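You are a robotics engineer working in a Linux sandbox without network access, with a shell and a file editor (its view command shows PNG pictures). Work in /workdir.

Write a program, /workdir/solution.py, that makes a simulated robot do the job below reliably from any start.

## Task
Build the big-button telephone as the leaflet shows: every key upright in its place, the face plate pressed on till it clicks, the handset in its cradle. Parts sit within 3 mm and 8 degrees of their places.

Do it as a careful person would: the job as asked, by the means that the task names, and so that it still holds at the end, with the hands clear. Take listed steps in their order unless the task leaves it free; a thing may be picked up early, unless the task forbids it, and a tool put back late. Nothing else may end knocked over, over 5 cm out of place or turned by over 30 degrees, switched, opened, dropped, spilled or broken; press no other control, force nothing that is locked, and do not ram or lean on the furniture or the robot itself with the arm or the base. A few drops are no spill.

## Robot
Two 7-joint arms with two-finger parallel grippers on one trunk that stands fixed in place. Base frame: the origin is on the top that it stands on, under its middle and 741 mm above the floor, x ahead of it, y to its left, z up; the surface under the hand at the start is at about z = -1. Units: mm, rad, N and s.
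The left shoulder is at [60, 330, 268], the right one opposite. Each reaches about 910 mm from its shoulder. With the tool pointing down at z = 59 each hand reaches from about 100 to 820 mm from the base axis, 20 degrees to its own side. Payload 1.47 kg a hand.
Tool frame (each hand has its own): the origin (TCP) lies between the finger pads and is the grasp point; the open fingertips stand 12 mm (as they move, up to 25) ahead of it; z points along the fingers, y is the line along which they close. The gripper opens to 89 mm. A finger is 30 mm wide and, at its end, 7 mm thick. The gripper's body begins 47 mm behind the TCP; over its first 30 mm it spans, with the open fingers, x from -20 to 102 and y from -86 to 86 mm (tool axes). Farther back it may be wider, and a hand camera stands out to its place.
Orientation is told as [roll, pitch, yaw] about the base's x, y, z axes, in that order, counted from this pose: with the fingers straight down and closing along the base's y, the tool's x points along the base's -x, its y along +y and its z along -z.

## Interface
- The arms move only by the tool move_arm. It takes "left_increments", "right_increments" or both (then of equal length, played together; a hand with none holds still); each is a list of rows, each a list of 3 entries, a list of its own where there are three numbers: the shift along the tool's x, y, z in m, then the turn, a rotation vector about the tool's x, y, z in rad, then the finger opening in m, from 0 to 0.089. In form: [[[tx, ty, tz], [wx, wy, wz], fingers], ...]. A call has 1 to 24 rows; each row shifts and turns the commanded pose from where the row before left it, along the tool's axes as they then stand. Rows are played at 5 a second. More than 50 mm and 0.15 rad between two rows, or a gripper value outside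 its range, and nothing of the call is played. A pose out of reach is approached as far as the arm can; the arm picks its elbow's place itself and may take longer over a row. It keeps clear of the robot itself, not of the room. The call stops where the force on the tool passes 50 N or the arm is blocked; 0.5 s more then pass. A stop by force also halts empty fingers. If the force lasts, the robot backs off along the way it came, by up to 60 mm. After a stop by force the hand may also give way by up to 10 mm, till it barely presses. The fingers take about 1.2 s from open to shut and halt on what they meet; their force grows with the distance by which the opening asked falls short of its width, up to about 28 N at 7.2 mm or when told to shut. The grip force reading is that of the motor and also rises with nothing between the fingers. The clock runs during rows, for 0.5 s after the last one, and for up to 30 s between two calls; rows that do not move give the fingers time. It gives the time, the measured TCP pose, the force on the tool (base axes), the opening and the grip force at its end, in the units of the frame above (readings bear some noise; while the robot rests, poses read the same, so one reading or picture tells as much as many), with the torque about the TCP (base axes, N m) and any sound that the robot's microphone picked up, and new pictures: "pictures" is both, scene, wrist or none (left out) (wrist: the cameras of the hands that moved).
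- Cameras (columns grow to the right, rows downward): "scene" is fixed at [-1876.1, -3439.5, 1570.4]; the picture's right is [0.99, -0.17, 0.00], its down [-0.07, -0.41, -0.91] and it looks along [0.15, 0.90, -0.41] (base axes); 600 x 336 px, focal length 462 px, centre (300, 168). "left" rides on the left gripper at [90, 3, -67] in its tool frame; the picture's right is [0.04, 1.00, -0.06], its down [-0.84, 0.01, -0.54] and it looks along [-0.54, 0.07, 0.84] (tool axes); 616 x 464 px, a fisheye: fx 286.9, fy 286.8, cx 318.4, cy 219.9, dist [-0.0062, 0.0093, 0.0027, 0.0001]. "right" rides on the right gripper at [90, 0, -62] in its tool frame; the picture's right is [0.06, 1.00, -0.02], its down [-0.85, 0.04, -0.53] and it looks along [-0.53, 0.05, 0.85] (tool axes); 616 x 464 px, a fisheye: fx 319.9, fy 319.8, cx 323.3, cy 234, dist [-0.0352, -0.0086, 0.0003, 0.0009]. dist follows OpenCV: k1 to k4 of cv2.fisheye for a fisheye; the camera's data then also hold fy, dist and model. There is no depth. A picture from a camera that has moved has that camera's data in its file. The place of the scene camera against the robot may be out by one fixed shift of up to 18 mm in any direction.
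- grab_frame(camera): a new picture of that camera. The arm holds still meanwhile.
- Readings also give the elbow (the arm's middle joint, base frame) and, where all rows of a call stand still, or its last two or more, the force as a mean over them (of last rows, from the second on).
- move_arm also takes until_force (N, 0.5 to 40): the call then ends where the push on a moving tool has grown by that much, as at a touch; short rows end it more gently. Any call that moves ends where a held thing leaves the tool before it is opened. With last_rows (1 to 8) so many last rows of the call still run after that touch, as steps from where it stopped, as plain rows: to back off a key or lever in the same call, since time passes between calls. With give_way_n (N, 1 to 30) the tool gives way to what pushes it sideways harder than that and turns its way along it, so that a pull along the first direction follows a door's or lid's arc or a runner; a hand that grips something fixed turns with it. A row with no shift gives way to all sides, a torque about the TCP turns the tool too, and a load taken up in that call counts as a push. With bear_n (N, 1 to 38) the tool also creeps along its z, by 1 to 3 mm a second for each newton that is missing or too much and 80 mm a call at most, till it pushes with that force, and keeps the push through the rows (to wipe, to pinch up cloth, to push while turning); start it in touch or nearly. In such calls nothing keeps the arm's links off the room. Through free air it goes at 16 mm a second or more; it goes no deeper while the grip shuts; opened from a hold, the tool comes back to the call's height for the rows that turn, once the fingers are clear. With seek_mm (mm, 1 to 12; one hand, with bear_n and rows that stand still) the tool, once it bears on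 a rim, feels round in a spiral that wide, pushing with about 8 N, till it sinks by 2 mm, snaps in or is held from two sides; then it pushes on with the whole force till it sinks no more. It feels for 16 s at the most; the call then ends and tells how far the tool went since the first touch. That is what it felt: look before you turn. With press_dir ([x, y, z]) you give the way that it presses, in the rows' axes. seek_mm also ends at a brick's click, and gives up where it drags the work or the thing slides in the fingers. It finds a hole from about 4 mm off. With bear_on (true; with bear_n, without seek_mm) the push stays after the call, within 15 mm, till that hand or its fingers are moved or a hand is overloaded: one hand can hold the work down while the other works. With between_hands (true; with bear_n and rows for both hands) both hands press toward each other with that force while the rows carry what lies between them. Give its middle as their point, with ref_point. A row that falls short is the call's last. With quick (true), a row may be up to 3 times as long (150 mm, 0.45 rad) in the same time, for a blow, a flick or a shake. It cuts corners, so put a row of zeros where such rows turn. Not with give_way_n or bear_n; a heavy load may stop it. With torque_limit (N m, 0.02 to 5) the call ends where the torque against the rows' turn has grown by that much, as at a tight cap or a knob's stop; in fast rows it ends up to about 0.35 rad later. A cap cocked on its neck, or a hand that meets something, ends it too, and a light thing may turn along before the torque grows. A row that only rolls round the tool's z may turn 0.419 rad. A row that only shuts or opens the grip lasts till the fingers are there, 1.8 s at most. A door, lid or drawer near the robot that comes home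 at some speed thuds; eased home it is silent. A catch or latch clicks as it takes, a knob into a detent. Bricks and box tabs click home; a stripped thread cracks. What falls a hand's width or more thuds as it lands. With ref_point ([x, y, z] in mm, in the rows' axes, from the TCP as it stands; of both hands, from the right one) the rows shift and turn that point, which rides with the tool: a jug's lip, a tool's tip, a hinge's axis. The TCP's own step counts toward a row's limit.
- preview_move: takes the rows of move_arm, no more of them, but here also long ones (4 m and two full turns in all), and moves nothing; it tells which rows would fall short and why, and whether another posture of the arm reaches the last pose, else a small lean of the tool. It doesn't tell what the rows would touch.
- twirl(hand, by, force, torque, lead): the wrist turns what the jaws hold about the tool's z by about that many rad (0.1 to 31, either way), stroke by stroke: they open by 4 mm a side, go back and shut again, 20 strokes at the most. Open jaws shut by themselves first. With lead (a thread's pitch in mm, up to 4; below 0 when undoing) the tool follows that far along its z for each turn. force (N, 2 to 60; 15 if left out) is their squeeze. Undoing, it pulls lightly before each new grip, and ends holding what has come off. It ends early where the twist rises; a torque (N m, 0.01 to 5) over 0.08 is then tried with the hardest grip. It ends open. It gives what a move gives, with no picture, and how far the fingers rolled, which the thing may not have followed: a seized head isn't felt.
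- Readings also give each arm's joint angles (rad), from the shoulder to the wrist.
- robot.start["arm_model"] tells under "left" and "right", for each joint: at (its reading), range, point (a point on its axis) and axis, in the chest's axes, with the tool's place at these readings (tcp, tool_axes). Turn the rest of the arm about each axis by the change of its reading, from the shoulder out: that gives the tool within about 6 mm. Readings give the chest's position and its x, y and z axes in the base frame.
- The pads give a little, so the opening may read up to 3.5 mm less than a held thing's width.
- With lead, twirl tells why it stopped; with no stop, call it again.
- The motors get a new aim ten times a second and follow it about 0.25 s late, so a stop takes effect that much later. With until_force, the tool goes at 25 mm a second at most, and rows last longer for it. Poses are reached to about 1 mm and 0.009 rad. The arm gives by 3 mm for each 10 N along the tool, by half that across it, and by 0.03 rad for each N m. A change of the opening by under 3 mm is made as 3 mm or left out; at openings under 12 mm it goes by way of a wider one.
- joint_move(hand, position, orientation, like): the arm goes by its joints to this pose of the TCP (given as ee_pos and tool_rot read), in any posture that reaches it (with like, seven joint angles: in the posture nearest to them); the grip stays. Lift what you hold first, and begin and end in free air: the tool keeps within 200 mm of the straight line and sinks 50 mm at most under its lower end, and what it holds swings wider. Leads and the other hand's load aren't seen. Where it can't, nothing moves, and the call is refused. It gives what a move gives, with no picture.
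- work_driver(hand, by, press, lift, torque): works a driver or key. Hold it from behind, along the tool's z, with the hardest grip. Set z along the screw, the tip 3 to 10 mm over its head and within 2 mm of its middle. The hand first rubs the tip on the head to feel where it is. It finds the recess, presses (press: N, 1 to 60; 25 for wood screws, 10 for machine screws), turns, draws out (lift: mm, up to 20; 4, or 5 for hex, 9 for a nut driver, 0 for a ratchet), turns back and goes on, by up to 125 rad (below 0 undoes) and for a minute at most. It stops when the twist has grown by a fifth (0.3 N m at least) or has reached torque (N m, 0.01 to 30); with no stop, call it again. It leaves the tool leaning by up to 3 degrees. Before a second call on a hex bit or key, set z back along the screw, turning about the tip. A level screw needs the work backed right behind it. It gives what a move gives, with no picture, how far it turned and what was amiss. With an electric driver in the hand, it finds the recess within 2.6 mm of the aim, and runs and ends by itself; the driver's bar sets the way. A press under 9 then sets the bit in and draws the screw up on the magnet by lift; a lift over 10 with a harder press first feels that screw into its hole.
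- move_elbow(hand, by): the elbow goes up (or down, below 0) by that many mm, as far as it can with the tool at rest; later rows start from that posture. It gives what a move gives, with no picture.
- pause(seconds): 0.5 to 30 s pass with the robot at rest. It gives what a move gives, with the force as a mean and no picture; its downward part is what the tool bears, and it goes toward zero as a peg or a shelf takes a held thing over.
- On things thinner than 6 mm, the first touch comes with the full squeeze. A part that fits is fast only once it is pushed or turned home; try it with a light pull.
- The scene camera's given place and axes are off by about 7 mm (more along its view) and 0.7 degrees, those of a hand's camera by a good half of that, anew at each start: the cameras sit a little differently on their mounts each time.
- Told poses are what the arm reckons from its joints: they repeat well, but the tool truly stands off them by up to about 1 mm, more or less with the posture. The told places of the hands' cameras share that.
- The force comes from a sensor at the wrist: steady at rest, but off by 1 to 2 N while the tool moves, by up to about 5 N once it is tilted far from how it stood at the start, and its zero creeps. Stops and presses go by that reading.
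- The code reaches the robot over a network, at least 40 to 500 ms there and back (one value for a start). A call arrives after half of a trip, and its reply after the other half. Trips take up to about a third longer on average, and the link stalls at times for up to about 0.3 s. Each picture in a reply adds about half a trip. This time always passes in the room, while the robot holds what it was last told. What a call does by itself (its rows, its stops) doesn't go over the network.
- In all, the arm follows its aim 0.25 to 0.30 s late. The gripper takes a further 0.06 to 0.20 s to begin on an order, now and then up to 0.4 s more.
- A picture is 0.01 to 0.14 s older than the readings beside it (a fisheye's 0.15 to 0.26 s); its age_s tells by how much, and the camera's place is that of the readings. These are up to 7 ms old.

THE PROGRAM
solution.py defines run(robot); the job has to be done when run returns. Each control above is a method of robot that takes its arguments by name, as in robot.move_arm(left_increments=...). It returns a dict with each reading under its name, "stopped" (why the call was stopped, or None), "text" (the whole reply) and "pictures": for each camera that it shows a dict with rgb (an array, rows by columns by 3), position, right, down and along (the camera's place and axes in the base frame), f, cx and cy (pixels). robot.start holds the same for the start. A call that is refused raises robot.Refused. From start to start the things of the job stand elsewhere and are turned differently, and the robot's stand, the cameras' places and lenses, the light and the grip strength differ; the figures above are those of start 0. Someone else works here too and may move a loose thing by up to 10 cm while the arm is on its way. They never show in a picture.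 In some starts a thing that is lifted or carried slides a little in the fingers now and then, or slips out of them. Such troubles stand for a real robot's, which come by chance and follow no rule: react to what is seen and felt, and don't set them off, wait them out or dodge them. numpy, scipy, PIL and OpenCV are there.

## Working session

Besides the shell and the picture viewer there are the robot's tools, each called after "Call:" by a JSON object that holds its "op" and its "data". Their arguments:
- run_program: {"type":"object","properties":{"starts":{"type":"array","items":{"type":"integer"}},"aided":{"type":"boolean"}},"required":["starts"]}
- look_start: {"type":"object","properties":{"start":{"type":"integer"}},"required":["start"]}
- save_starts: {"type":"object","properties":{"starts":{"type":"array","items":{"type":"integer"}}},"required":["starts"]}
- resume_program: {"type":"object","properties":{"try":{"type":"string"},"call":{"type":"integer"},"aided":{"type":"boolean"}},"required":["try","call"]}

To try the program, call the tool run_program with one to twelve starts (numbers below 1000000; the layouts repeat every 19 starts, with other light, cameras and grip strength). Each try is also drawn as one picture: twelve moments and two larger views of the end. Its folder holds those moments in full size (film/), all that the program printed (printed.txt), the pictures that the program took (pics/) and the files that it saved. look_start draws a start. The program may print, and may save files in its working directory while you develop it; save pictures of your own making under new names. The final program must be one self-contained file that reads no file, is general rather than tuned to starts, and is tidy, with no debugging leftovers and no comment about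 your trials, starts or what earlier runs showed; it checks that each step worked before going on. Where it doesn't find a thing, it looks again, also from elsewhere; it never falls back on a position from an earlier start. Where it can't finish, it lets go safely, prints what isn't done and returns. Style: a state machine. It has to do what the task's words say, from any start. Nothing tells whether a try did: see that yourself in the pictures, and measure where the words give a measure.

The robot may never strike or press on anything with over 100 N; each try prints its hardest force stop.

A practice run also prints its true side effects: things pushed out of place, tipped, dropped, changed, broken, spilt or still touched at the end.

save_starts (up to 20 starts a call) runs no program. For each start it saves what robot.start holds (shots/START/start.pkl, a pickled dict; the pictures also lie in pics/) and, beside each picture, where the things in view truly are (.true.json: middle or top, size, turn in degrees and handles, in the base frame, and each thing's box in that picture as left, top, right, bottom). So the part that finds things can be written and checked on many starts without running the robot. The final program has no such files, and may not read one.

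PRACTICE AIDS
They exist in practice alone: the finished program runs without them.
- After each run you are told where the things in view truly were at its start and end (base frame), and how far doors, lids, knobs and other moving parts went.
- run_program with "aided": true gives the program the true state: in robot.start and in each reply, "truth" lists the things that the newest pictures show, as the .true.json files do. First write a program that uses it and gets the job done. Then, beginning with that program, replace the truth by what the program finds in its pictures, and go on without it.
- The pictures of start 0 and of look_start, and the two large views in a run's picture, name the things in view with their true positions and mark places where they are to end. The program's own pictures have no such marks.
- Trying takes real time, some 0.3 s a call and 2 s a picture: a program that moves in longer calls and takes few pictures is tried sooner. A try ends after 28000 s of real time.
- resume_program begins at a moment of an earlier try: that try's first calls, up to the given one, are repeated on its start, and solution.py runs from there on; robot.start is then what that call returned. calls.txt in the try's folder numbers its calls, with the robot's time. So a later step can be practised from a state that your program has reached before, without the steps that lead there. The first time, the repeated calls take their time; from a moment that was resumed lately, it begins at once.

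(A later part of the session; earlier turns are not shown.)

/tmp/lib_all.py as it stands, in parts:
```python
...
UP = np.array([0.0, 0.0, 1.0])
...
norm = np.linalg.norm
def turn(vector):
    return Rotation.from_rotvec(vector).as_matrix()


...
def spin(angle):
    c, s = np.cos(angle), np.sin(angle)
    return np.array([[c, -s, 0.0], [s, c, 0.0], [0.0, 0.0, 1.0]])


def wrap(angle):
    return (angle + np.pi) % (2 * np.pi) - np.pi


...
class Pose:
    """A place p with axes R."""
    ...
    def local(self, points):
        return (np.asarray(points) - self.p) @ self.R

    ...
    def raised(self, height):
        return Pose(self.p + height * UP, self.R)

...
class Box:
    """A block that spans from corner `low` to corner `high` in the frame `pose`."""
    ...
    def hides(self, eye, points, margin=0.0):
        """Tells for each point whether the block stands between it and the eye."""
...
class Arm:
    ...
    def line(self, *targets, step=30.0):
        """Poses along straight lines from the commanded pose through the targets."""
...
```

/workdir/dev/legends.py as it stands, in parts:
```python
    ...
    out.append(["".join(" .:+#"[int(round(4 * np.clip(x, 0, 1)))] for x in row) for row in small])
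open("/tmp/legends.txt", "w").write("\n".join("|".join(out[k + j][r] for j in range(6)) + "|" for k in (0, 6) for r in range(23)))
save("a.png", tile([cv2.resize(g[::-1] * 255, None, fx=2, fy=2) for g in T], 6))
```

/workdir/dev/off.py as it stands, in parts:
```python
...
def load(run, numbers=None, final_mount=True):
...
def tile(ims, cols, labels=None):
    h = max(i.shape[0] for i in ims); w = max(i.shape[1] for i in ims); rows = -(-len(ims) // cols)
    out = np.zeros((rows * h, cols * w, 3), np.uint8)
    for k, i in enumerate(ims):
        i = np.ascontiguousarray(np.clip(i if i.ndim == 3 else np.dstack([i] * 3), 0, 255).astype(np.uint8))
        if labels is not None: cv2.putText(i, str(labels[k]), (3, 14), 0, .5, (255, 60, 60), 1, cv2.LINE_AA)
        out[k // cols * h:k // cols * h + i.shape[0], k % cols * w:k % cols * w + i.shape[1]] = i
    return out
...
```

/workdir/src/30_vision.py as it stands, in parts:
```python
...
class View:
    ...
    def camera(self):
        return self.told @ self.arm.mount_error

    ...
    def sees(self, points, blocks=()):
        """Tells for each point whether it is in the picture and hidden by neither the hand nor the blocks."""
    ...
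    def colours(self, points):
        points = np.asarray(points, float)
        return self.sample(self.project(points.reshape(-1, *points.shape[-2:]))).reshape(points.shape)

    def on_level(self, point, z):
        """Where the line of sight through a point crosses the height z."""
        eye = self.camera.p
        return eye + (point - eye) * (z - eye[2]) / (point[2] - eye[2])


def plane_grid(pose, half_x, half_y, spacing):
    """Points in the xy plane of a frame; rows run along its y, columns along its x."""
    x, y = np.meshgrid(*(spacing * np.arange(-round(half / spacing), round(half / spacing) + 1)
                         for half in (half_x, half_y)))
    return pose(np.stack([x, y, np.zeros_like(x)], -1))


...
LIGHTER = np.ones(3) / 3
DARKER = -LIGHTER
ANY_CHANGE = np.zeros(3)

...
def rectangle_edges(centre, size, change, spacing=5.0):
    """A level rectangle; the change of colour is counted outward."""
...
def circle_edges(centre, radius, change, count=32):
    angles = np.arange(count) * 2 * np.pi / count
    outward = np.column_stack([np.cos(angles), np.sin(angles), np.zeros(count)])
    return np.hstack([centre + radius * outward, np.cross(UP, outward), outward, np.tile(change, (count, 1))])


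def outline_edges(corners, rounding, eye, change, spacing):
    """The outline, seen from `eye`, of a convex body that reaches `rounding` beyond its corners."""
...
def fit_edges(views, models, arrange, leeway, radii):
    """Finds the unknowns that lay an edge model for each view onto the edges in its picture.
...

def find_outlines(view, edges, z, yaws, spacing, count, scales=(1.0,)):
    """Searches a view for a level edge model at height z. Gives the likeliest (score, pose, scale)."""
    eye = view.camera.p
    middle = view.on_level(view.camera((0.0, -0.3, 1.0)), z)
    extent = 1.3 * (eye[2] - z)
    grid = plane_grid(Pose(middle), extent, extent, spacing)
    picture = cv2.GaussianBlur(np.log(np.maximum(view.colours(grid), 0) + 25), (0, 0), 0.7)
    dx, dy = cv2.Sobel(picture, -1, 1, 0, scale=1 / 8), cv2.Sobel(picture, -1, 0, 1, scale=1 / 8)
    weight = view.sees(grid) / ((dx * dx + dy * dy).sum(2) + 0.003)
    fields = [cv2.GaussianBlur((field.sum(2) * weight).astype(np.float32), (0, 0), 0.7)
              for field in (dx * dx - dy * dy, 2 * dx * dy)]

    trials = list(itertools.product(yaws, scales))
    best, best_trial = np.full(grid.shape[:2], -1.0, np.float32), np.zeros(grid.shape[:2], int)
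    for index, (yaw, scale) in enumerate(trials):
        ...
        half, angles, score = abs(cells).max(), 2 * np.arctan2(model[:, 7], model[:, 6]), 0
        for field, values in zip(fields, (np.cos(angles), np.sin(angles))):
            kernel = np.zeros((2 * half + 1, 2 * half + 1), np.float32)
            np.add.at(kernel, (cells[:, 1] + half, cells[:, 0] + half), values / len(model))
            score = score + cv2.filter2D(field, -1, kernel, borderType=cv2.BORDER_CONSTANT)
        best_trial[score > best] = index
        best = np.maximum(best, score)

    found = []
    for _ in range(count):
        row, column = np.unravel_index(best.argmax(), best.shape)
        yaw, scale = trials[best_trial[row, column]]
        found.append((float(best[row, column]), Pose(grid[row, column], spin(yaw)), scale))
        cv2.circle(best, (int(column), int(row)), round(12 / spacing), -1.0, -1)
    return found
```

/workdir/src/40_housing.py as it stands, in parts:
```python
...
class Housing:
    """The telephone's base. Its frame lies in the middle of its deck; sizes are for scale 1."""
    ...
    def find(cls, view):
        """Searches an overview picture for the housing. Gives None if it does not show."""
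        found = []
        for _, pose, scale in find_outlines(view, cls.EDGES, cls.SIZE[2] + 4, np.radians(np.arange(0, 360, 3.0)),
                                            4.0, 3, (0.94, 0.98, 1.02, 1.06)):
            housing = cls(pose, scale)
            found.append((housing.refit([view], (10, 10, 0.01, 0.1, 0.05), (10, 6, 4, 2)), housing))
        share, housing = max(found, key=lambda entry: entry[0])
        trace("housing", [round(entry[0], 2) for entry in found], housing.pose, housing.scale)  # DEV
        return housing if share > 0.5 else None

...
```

View /workdir/view/a.png

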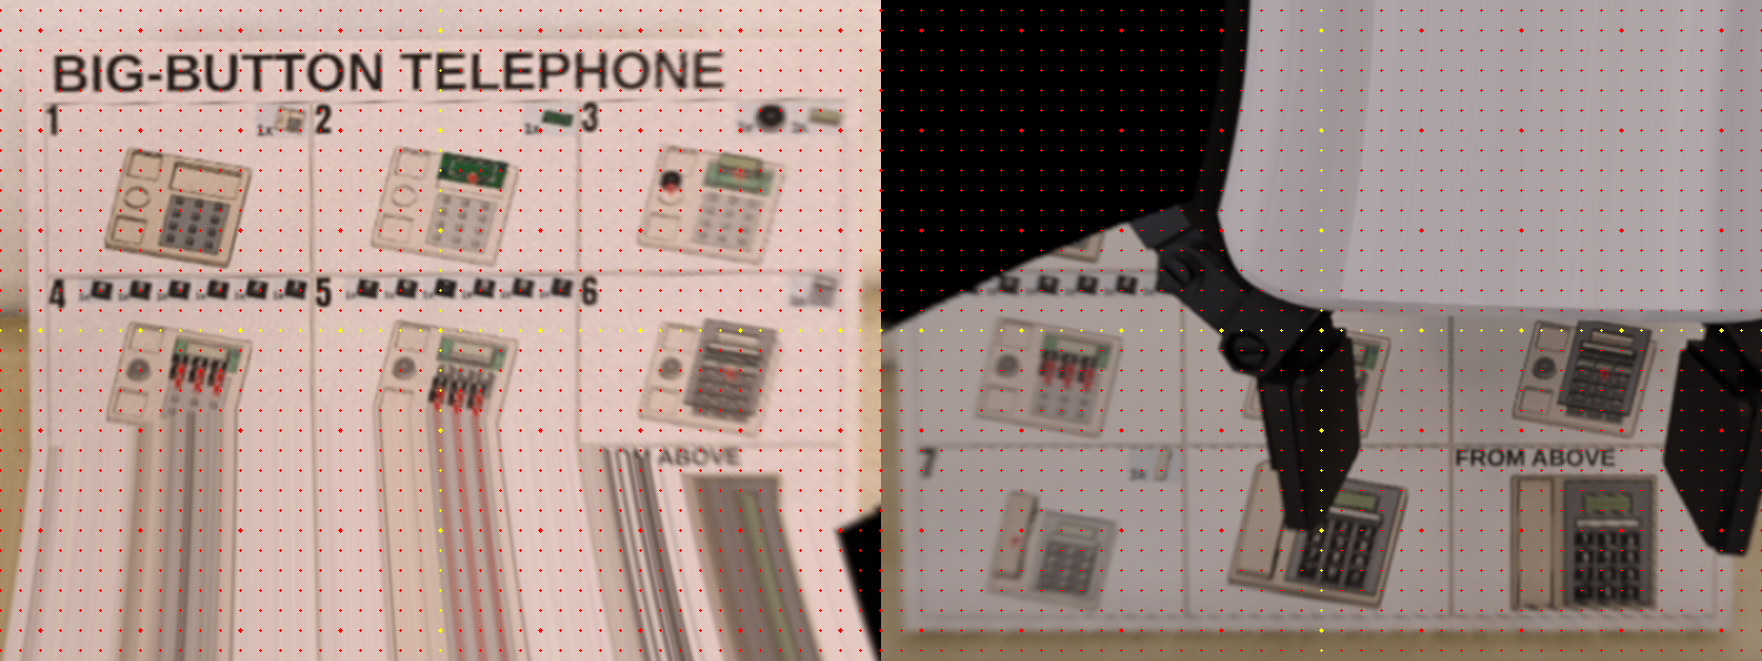

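```bash
cd /workdir; python3 - <<'EOF'
s = open("src/30_vision.py").read()
a = s.index("def find_outlines"); b = s.index("    picture = cv2.GaussianBlur(np.log")
s = s[:a] + '''def find_outlines(view, edges, plane, yaws, spacing, count, scales=(1.0,)):
    """Searches a view for a flat edge model that lies in a frame's xy plane. Gives the likeliest (pose, scale)."""
    grid = view.grid_on(plane, spacing)
''' + s[b:]
s = s.replace('''        found.append((float(best[row, column]), Pose(grid[row, column], spin(yaw)), scale))''', '''        found.append((Pose(grid[row, column], plane.R @ spin(yaw)), scale))''')
a = s.index("    def on_level"); b = s.index("def plane_grid")
s = s[:a] + '''    def grid_on(self, plane, spacing):
        """Points in a frame's xy plane, as far round the camera as it sees them steeply enough."""
        x, y, height = plane.local(self.camera.p)
        return plane_grid(plane @ Pose((x, y, 0)), 1.15 * height, 1.15 * height, spacing)

    def pixels_per_mm(self, point):
        return self.focal[0] / norm(point - self.camera.p)


''' + s[b:]
s = s.replace('''ANY_CHANGE = np.zeros(3)''', '''LESS_GREEN = np.array([0.3, -0.8, 0.5])
LESS_BLUE = np.array([0.0, 0.5, -0.8])
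ANY_CHANGE = np.zeros(3)''')
s = s.replace('''    found = []
    for _ in range(count):
        row, column = np.unravel_index(best.argmax(), best.shape)
        yaw, scale = trials[best_trial[row, column]]
        found.append((Pose(grid[row, column], plane.R @ spin(yaw)), scale))
        cv2.circle(best, (int(column), int(row)), round(12 / spacing), -1.0, -1)
    return found
''', '''    found = [(grid[cell], *trials[best_trial[cell]]) for cell in peaks_of(best, count, 12 / spacing)]
    return [(Pose(point, plane.R @ spin(yaw)), scale) for point, yaw, scale in found]
''')
s = s.replace('''def find_outlines''', '''def peaks_of(scores, count, apart):
    """The cells with the highest scores that lie so many cells apart."""
    scores, cells = scores.astype(np.float32), []
    for _ in range(count):
        row, column = np.unravel_index(scores.argmax(), scores.shape)
        cells.append((row, column))
        cv2.circle(scores, (int(column), int(row)), round(apart), -1.0, -1)
    return cells


def find_outlines''')
open("src/30_vision.py", "w").write(s)
s = open("src/40_housing.py").read()
s = s.replace('''        for _, pose, scale in find_outlines(view, cls.EDGES, cls.SIZE[2] + 4, np.radians(np.arange(0, 360, 3.0)),
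                                            4.0, 3, (0.94, 0.98, 1.02, 1.06)):''', '''        for pose, scale in find_outlines(view, cls.EDGES, Pose().raised(cls.SIZE[2] + 4),
                                         np.radians(np.arange(0, 360, 3.0)), 4.0, 3, (0.94, 0.98, 1.02, 1.06)):''')
open("src/40_housing.py", "w").write(s)
L = open("/tmp/legends.txt").read().split("\n")
blank = "|".join([" " * 19] * 6) + "|"
L[22] = blank; L[45] = blank
open("src/45_parts.py", "w").write('''

# --------------------------------------------------------------------------- the parts

class Part:
    """A loose part. Its frame lies in the middle of its underside; the sizes of each kind are for scale 1.

    SEAT is its place in the housing's frame and ENTRY the height over it at which it begins to go in.
    FACE is the height of the edges that it is searched by. TURNS leave it looking as it did. Each of
    its GRIPS gives the tool's yaw, the x and y between the fingertips, and the width between them;
    the fingertips come down to GRIP_LEVEL.
    """

    SIZE = SEAT = ENTRY = FACE = EDGES = GRIPS = GRIP_LEVEL = None
    TURNS = (0.0, np.pi)
    RAISED = ()
    LIES_AT = 0.0

    def __init__(self, name, scale):
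        self.name, self.scale, self.size = name, scale, scale * np.array(self.SIZE)
        self.pose, self.certainty, self.seated = None, 0.0, False

    def edges(self, eye):
        hidden = [Box(*corners).hides(eye, self.EDGES[:, :3], -0.3) for corners in self.RAISED]
        return self.EDGES[~np.any(hidden, axis=0)] if hidden else self.EDGES

    def blocks(self, pose):
        x, y, z = self.SIZE
        body = (-x / 2, -y / 2, 0), (x / 2, y / 2, self.FACE if self.RAISED else z)
        return [Box(*(self.scale * np.array(corners)), pose) for corners in (body, *self.RAISED)]

    def fit(self, pose, views, leeway, reach, axes=np.eye(3), blocks=()):
        """Fits a pose, whose edges may be `reach` mm out, to the views. Gives it with the least share that fits.

        `leeway` tells how far the part may be shifted along the axes and turned about them.
        """
        models, pivot = [], pose(self.scale * self.FACE * UP)
        for view in views:
            edges = self.edges(pose.local(view.camera.p) / self.scale)
            models.append(edges[view.sees(pose(self.scale * edges[:, :3]), blocks)])
            if len(models[-1]) < 0.3 * len(edges):
                return pose, 0.0
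        cameras = [view.camera for view in views]

        def arrange(unknowns):
            motion = Pose(pivot + axes @ unknowns[:3], turn(axes @ unknowns[3:])) @ Pose(-pivot)
            return motion @ pose, self.scale, cameras

        widest = reach * max(view.pixels_per_mm(pivot) for view in views)
        unknowns, shares = fit_edges(views, models, arrange, leeway, np.maximum(np.ceil(widest * 0.6 ** np.arange(6)), 2))
        return arrange(unknowns)[0], min(shares)

    def search(self, view, floor):
        """Looks all over a view for this part, lying upright. Gives the likeliest pose and its certainty."""
        found, face = [(None, 0.0)], self.scale * self.FACE
        spacing, radius = max(self.size.max() / 60, 1.3), self.size.max() / 2
        yaws = np.arange(0, 2 * np.pi / len(self.TURNS), 1.5 * spacing / radius)
        plane = Pose().raised(floor + self.LIES_AT + face)
        for pose, _ in find_outlines(view, self.edges(1e3 * UP), plane, yaws, spacing, 4, (self.scale,)):
            pose = pose.raised(-face)
            if view.sees(pose(self.scale * self.edges(1e3 * UP)[:, :3])).mean() > 0.7:
                found.append(self.fit(pose, [view], (10, 10, 1, 0.01, 0.01, 0.2), 2 + self.size[2] / 3))
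        return max(found, key=lambda entry: entry[1])


class Board(Part):
    SIZE, FACE, LIES_AT = (105.9, 51.7, 10.0), 1.7, 7.0
    SEAT, ENTRY = Housing.BOARD_POCKET - 11.0 * UP, 11.0
    RAISED = [((-36.4, -16.3, 1.7), (36.4, 16.3, 10.0))]
    GRIPS, GRIP_LEVEL = [(0.0, 0.0, 0.0, 32.6)], 3.2
    EDGES = np.vstack([rectangle_edges(FACE * UP, SIZE, LESS_GREEN, 2.5),
                       rectangle_edges(10.0 * UP, (72.7, 32.7), ANY_CHANGE, 8.0),
                       circle_edges(np.array([45.2, 13.4, 9.8]), 3.8, LESS_BLUE, 10),
                       circle_edges(np.array([-45.2, -13.4, 9.8]), 3.8, LESS_BLUE, 10)])


class Speaker(Part):
    SIZE, FACE = (34.4, 34.4, 11.0), 11.0
    SEAT, ENTRY = Housing.SPEAKER_RING, 3.8
    TURNS = tuple(np.arange(12) * np.pi / 6)
    GRIPS, GRIP_LEVEL = [(yaw, 0.0, 0.0, 34.2) for yaw in TURNS[:6]], 4.5
    EDGES = np.vstack([circle_edges(FACE * UP, 17.2, DARKER), circle_edges(FACE * UP, 15.2, LIGHTER),
                       circle_edges(FACE * UP, 4.3, DARKER, 16)])


class Display(Part):
    SIZE, FACE = (66.9, 26.8, 17.3), 17.3
    SEAT, ENTRY = Board.SEAT + Board.FACE * UP, 8.3
    GRIPS, GRIP_LEVEL = [(0.0, x, 0.0, 26.8) for x in (0.0, -22.0, 22.0)], 9.0
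    EDGES = np.vstack([rectangle_edges(FACE * UP, SIZE, DARKER, 2.0),
                       rectangle_edges(FACE * UP, (61.6, 21.2), LESS_GREEN, 5.0)])


class Plate(Part):
    SIZE, FACE, LIES_AT = (121.4, 175.3, 16.2), 3.0, 6.0
    SEAT, ENTRY = np.array([33.7, 0.35, 0.0]), 13.0
    TURNS = (0.0,)
    RAISED = [((-42.5, 21.9, 3.0), (42.5, 34.1, 16.2))]
    GRIPS, GRIP_LEVEL = [(0.0, 0.0, 28.0, 12.2)], 6.0
    EDGES = np.vstack([rectangle_edges(FACE * UP, SIZE, ANY_CHANGE),
                       rectangle_edges(np.array([0.0, 54.6, FACE]), (69.0, 28.9), LIGHTER)]
                      + [rectangle_edges(np.array([32.0 * i, 3.6 - 25.0 * j, 3.0]), (27.1, 20.4), LIGHTER, 7.0)
                         for i in (-1, 0, 1) for j in range(4)])


class Handset(Part):
    SIZE, FACE = (46.0, 178.0, 40.0), 34.0
    SEAT, ENTRY = Housing.SPEAKER_RING - 10.0 * UP, 10.0
    GRIPS, GRIP_LEVEL = [(np.pi / 2, 0.0, y, 46.0) for y in (0.0, -20.0, 20.0)], 18.0
    CORE = np.array([(x, end * y, z) for x in (-21, 21) for end in (-1, 1)
                     for y, z in ((0.5, 38.0), (73.0, 34.0), (87.0, 22.0), (86.0, 2.0))])

    def edges(self, eye):
        edges = outline_edges(self.CORE, 2.0, eye, ANY_CHANGE, 3.0)
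        return edges[(edges[:, 2] > 15) | (abs(edges[:, 1]) > 46)]


LEGENDS = """\\
''' + "\n".join(L) + '''
"""


def legend_picture(number, spacing, half, yaw=0.0):
    """A key's legend on a square grid as that of plane_grid, and where on the grid the key's top is."""
    block, column = divmod(number, 6)
    lines = LEGENDS.splitlines()[23 * block:23 * block + 23][::-1]
    drawn = np.array([[" .:+#".index(mark) / 4 for mark in line[20 * column:20 * column + 19]] for line in lines])
    x, y, _ = plane_grid(Pose(R=spin(-yaw)), half, half, spacing).astype(np.float32).transpose(2, 0, 1)
    picture = cv2.remap(drawn.astype(np.float32), x / 0.75 + 9, y / 0.75 + 11, cv2.INTER_CUBIC)
    return picture, (abs(x) < 11.0) & (abs(y) < 8.0)


class Key(Part):
    SIZE, FACE = (25.9, 18.9, 13.2), 13.2
    ENTRY = Housing.STEM_HEIGHT
    TURNS = (0.0,)
    GRIPS, GRIP_LEVEL = [(0.0, 0.0, 0.0, 19.0), (np.pi / 2, 0.0, 0.0, 26.0)], 6.2
    CORE = Box((-11.95, -8.45, 1.0), (11.95, 8.45, 12.2)).corners
    SIGNS = "123456789*0#"

    def __init__(self, number, scale):
        super().__init__(f"key {self.SIGNS[number]}", scale)
        row, column = divmod(number, 3)
        self.number, self.SEAT = number, Housing.KEYPAD + np.r_[Housing.KEY_PITCH * (column - 1, 1.5 - row), 0]
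        picture = cv2.GaussianBlur(legend_picture(number, 0.1, 9.0)[0], (0, 0), 2)
        rims = cv2.findContours(np.uint8(picture > 0.45), cv2.RETR_LIST, cv2.CHAIN_APPROX_NONE)[0]
        x, y = np.vstack(rims)[::9, 0].T
        slope_y, slope_x = np.gradient(picture)
        inward = np.column_stack([slope_x[y, x], slope_y[y, x], 0 * x])
        bold = norm(inward, axis=1) > 0.048
        inward /= norm(inward, axis=1, keepdims=True)
        self.legend = np.column_stack([0.1 * x - 9, 0.1 * y - 9, 0 * x + self.FACE, np.cross(UP, inward), inward,
                                       np.tile(LIGHTER, (len(x), 1))])[bold]

    def edges(self, eye):
        return np.vstack([outline_edges(self.CORE, 1.0, eye, LIGHTER, 1.7), self.legend])


class LegendReader:
    """Finds keys in a view and tells them apart by their legends."""

    SPACING, HALF, SHIFTS = 0.75, 13.5, 5
    YAWS = np.radians(np.arange(0, 360, 7.5))

    def __init__(self, scale):
        self.scale = scale
        drawn = [legend_picture(number, self.SPACING, self.HALF, yaw) for number in range(12) for yaw in self.YAWS]
        self.side = len(drawn[0][0])
        self.masks = np.array([mask.ravel() for _, mask in drawn[:len(self.YAWS)]], np.float32)
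        bank = np.array([cv2.GaussianBlur(picture, (0, 0), 0.7) for picture, _ in drawn]).reshape(12, *self.masks.shape)
        bank = self.masks * (bank - ((bank * self.masks).sum(2) / self.masks.sum(1))[..., None])
        self.bank = bank / norm(bank, axis=2, keepdims=True)

    def read(self, view, top):
        """Reads a key's top that lies near the origin of the frame `top`. Gives (certainty, number, pose)."""
        spacing = self.SPACING * self.scale
        half = spacing * (self.side // 2 + self.SHIFTS)
        grey = view.colours(plane_grid(top, half, half, spacing)).min(2)
        patches = np.lib.stride_tricks.sliding_window_view(grey - grey.mean(), (self.side, self.side))
        patches = patches.reshape(-1, self.side ** 2).T
        spread = self.masks @ patches ** 2 - (self.masks @ patches) ** 2 / self.masks.sum(1)[:, None]
        scores = self.bank @ patches / np.sqrt(np.maximum(spread, 0) + 1000)
        number, yaw, shift = np.unravel_index(scores.argmax(), scores.shape)
        y, x = np.array(divmod(shift, 2 * self.SHIFTS + 1)) - self.SHIFTS
        pose = top @ Pose((spacing * x, spacing * y, -self.scale * Key.FACE), spin(self.YAWS[yaw]))
        return float(scores.max()), int(number), pose

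    def search(self, view, floor):
        """Reads everything in a view that looks like light print on a dark key."""
        grid = view.grid_on(Pose().raised(floor + self.scale * Key.FACE), self.scale)
        grey = np.maximum(view.colours(grid), 0).mean(2)
        disc = lambda size: cv2.getStructuringElement(cv2.MORPH_ELLIPSE, (size, size))
        ground = cv2.morphologyEx(grey, cv2.MORPH_OPEN, disc(9))
        likeness = cv2.GaussianBlur(grey - ground, (0, 0), 3.5) / (cv2.dilate(ground, disc(11)) + 10) * view.sees(grid)
        return [self.read(view, Pose(grid[cell])) for cell in peaks_of(likeness, 30, 12) if likeness[cell] > 0.12]
''')
EOF
cat > dev/t_find.py <<'EOF'
import sys; sys.path.insert(0, "/workdir/dev")
from off import *
NAMES = "one two three four five six seven eight nine star zero hash".split()
for run, s, floor, ns in (("008_start7", .9945, -1, [0, 4, 5, 6, 7, 16, 20, 21, 22, 23, 24]), ("008_start13", 1.03, 1.5, [0, 4, 5, 6, 7, 14, 18, 19, 20, 21, 22])):
    V = load(run); T = V[max(V)].truth
    t0 = time.time(); R = LegendReader(s); print("init", time.time() - t0)
    parts = [Board("telephone circuit board", s), Speaker("speaker capsule", s), Display("display module", s), Plate("face plate", s), Handset("cordless handset", s)]
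    for n in ns:
        v = V[n]; t0 = time.time(); o = []
        for p in parts:
            P, c = p.search(v, floor)
            if P is not None: o.append("%s %.2f/%.0f" % (type(p).__name__[:3], c, norm(P.p[:2] - T[p.name]["centre"][:2])))
        t1 = time.time(); K = R.search(v, floor); good = []; bad = []
        for c, k, P in K:
            t = T[NAMES[k] + " keycap"]; ok = norm(P.p[:2] - t["centre"][:2]) < 10 and abs(wrap(P.yaw - np.radians(t["yaw"]))) < .3
            (good if ok else bad).append("%s:%.0f" % (Key.SIGNS[k], 100 * c))
        print(n, "%.1f %.1f" % (t1 - t0, time.time() - t1), *o, "|", *good, "| bad", len(bad), *sorted(bad, key=lambda b: -int(b[2:]))[:3])
EOF
python3 dev/t_find.py
```

```text
init 0.07381081581115723
0 5.5 0.6 Boa 0.84/3 Spe 0.96/2 Dis 0.58/121 Pla 1.00/1 Han 0.99/3 | 7:87 *:88 | bad 28 1:81 1:81 1:81
4 2.1 0.3 Boa 0.13/473 Spe 0.38/211 Dis 0.46/607 Han 0.46/253 | 3:92 | bad 29 8:82 8:82 1:81
5 2.1 0.2 Boa 0.24/211 Spe 1.00/1 Dis 0.34/543 Pla 0.31/108 Han 0.51/335 | 7:93 5:95 *:98 | bad 27 #:74 7:72 7:72
6 2.2 0.2 Boa 0.17/560 Spe 1.00/0 Dis 0.29/725 Pla 0.31/150 Han 1.00/1 | | bad 23 1:82 1:81 1:80
7 2.1 0.2 Boa 0.17/575 Spe 1.00/2 Dis 0.59/606 Pla 0.68/25 Han 1.00/1 | | bad 30 8:83 1:81 1:81
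16 5.9 0.8 Boa 0.92/2 Spe 0.62/1 Dis 0.85/84 Pla 0.96/1 Han 0.45/739 | 7:88 1:86 4:90 *:82 2:88 3:89 8:87 9:88 6:85 #:85 | bad 20 8:85 8:82 2:81
20 2.7 0.3 Boa 0.27/334 Spe 0.28/484 Dis 0.49/585 Pla 0.23/396 Han 0.47/434 | 3:96 4:93 9:95 | bad 24 1:80 1:80 1:75
21 2.8 0.3 Boa 0.59/12 Spe 0.38/418 Dis 0.59/120 Pla 0.30/243 Han 0.57/305 | 7:95 3:96 8:97 5:93 1:90 4:93 9:95 2:88 | bad 22 2:79 7:76 5:72
22 2.8 0.3 Boa 0.94/1 Spe 0.30/268 Dis 0.63/120 Pla 0.28/479 Han 0.44/514 | 7:96 5:96 8:96 *:96 2:90 | bad 25 4:79 1:72 6:72
23 2.6 0.3 Boa 0.94/1 Spe 0.33/566 Dis 0.98/85 Pla 0.22/602 Han 0.47/765 | 2:97 7:92 #:96 0:94 8:91 6:96 | bad 24 4:82 1:77 1:74
24 2.6 0.3 Boa 0.91/2 Spe 0.35/423 Dis 0.99/84 Pla 0.23/567 Han 0.40/752 | 0:96 4:97 1:95 2:95 6:96 9:96 7:88 3:90 #:93 8:91 | bad 18 4:81 1:77 1:73
init 0.06908822059631348
0 5.2 0.5 Boa 0.90/3 Spe 0.47/262 Dis 0.60/139 Pla 0.96/1 Han 0.97/1 | 2:83 3:83 | bad 28 8:84 8:82 8:82
4 2.1 0.3 Boa 0.22/364 Spe 0.34/585 Dis 0.50/590 Pla 0.33/142 Han 0.45/358 | | bad 30 8:83 2:82 2:81
5 2.1 0.2 Boa 0.09/464 Spe 0.41/622 Dis 0.39/600 Pla 0.36/78 Han 0.60/332 | 3:91 6:95 | bad 28 1:83 1:82 1:82
6 2.0 0.2 Boa 0.23/569 Spe 0.38/686 Dis 0.51/633 Pla 0.29/113 Han 0.42/53 | 6:91 | bad 29 1:81 1:80 1:78
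7 2.1 0.2 Boa 0.32/571 Spe 0.31/554 Dis 0.60/633 Pla 0.99/1 Han 1.00/1 | | bad 30 8:82 8:82 8:81
14 5.1 0.6 Boa 0.91/2 Spe 0.85/2 Dis 0.98/3 Pla 0.97/0 Han 0.55/547 | 2:87 7:87 *:82 3:86 4:86 #:89 5:90 9:85 8:85 1:80 | bad 20 4:82 2:82 8:82
18 2.2 0.2 Boa 0.36/353 Spe 0.96/2 Dis 0.40/502 Pla 0.24/637 Han 0.50/681 | 5:95 4:91 #:93 0:89 | bad 26 1:79 1:78 7:78
19 2.1 0.2 Boa 0.24/244 Spe 0.35/379 Dis 0.37/277 Pla 0.39/253 Han 0.54/354 | 7:95 5:97 0:96 #:96 3:92 1:81 2:85 | bad 23 1:82 8:82 8:82
20 2.1 0.2 Boa 0.86/1 Spe 0.29/239 Dis 0.72/137 Pla 0.35/392 Han 0.61/357 | 7:98 3:97 2:91 0:94 9:94 | bad 25 2:79 1:74 4:72
21 2.2 0.3 Boa 0.94/0 Spe 0.36/262 Dis 0.99/1 Pla 0.23/601 Han 0.71/555 | 0:97 9:96 *:97 2:93 7:88 8:93 *:55 | bad 23 4:82 1:81 8:80
22 2.1 0.2 Boa 0.25/351 Spe 1.00/1 Dis 0.92/3 Pla 0.23/391 Han 0.50/636 | 4:98 1:98 8:98 *:91 #:94 2:90 5:94 7:84 9:91 0:93 | bad 20 0:78 1:77 4:77
```

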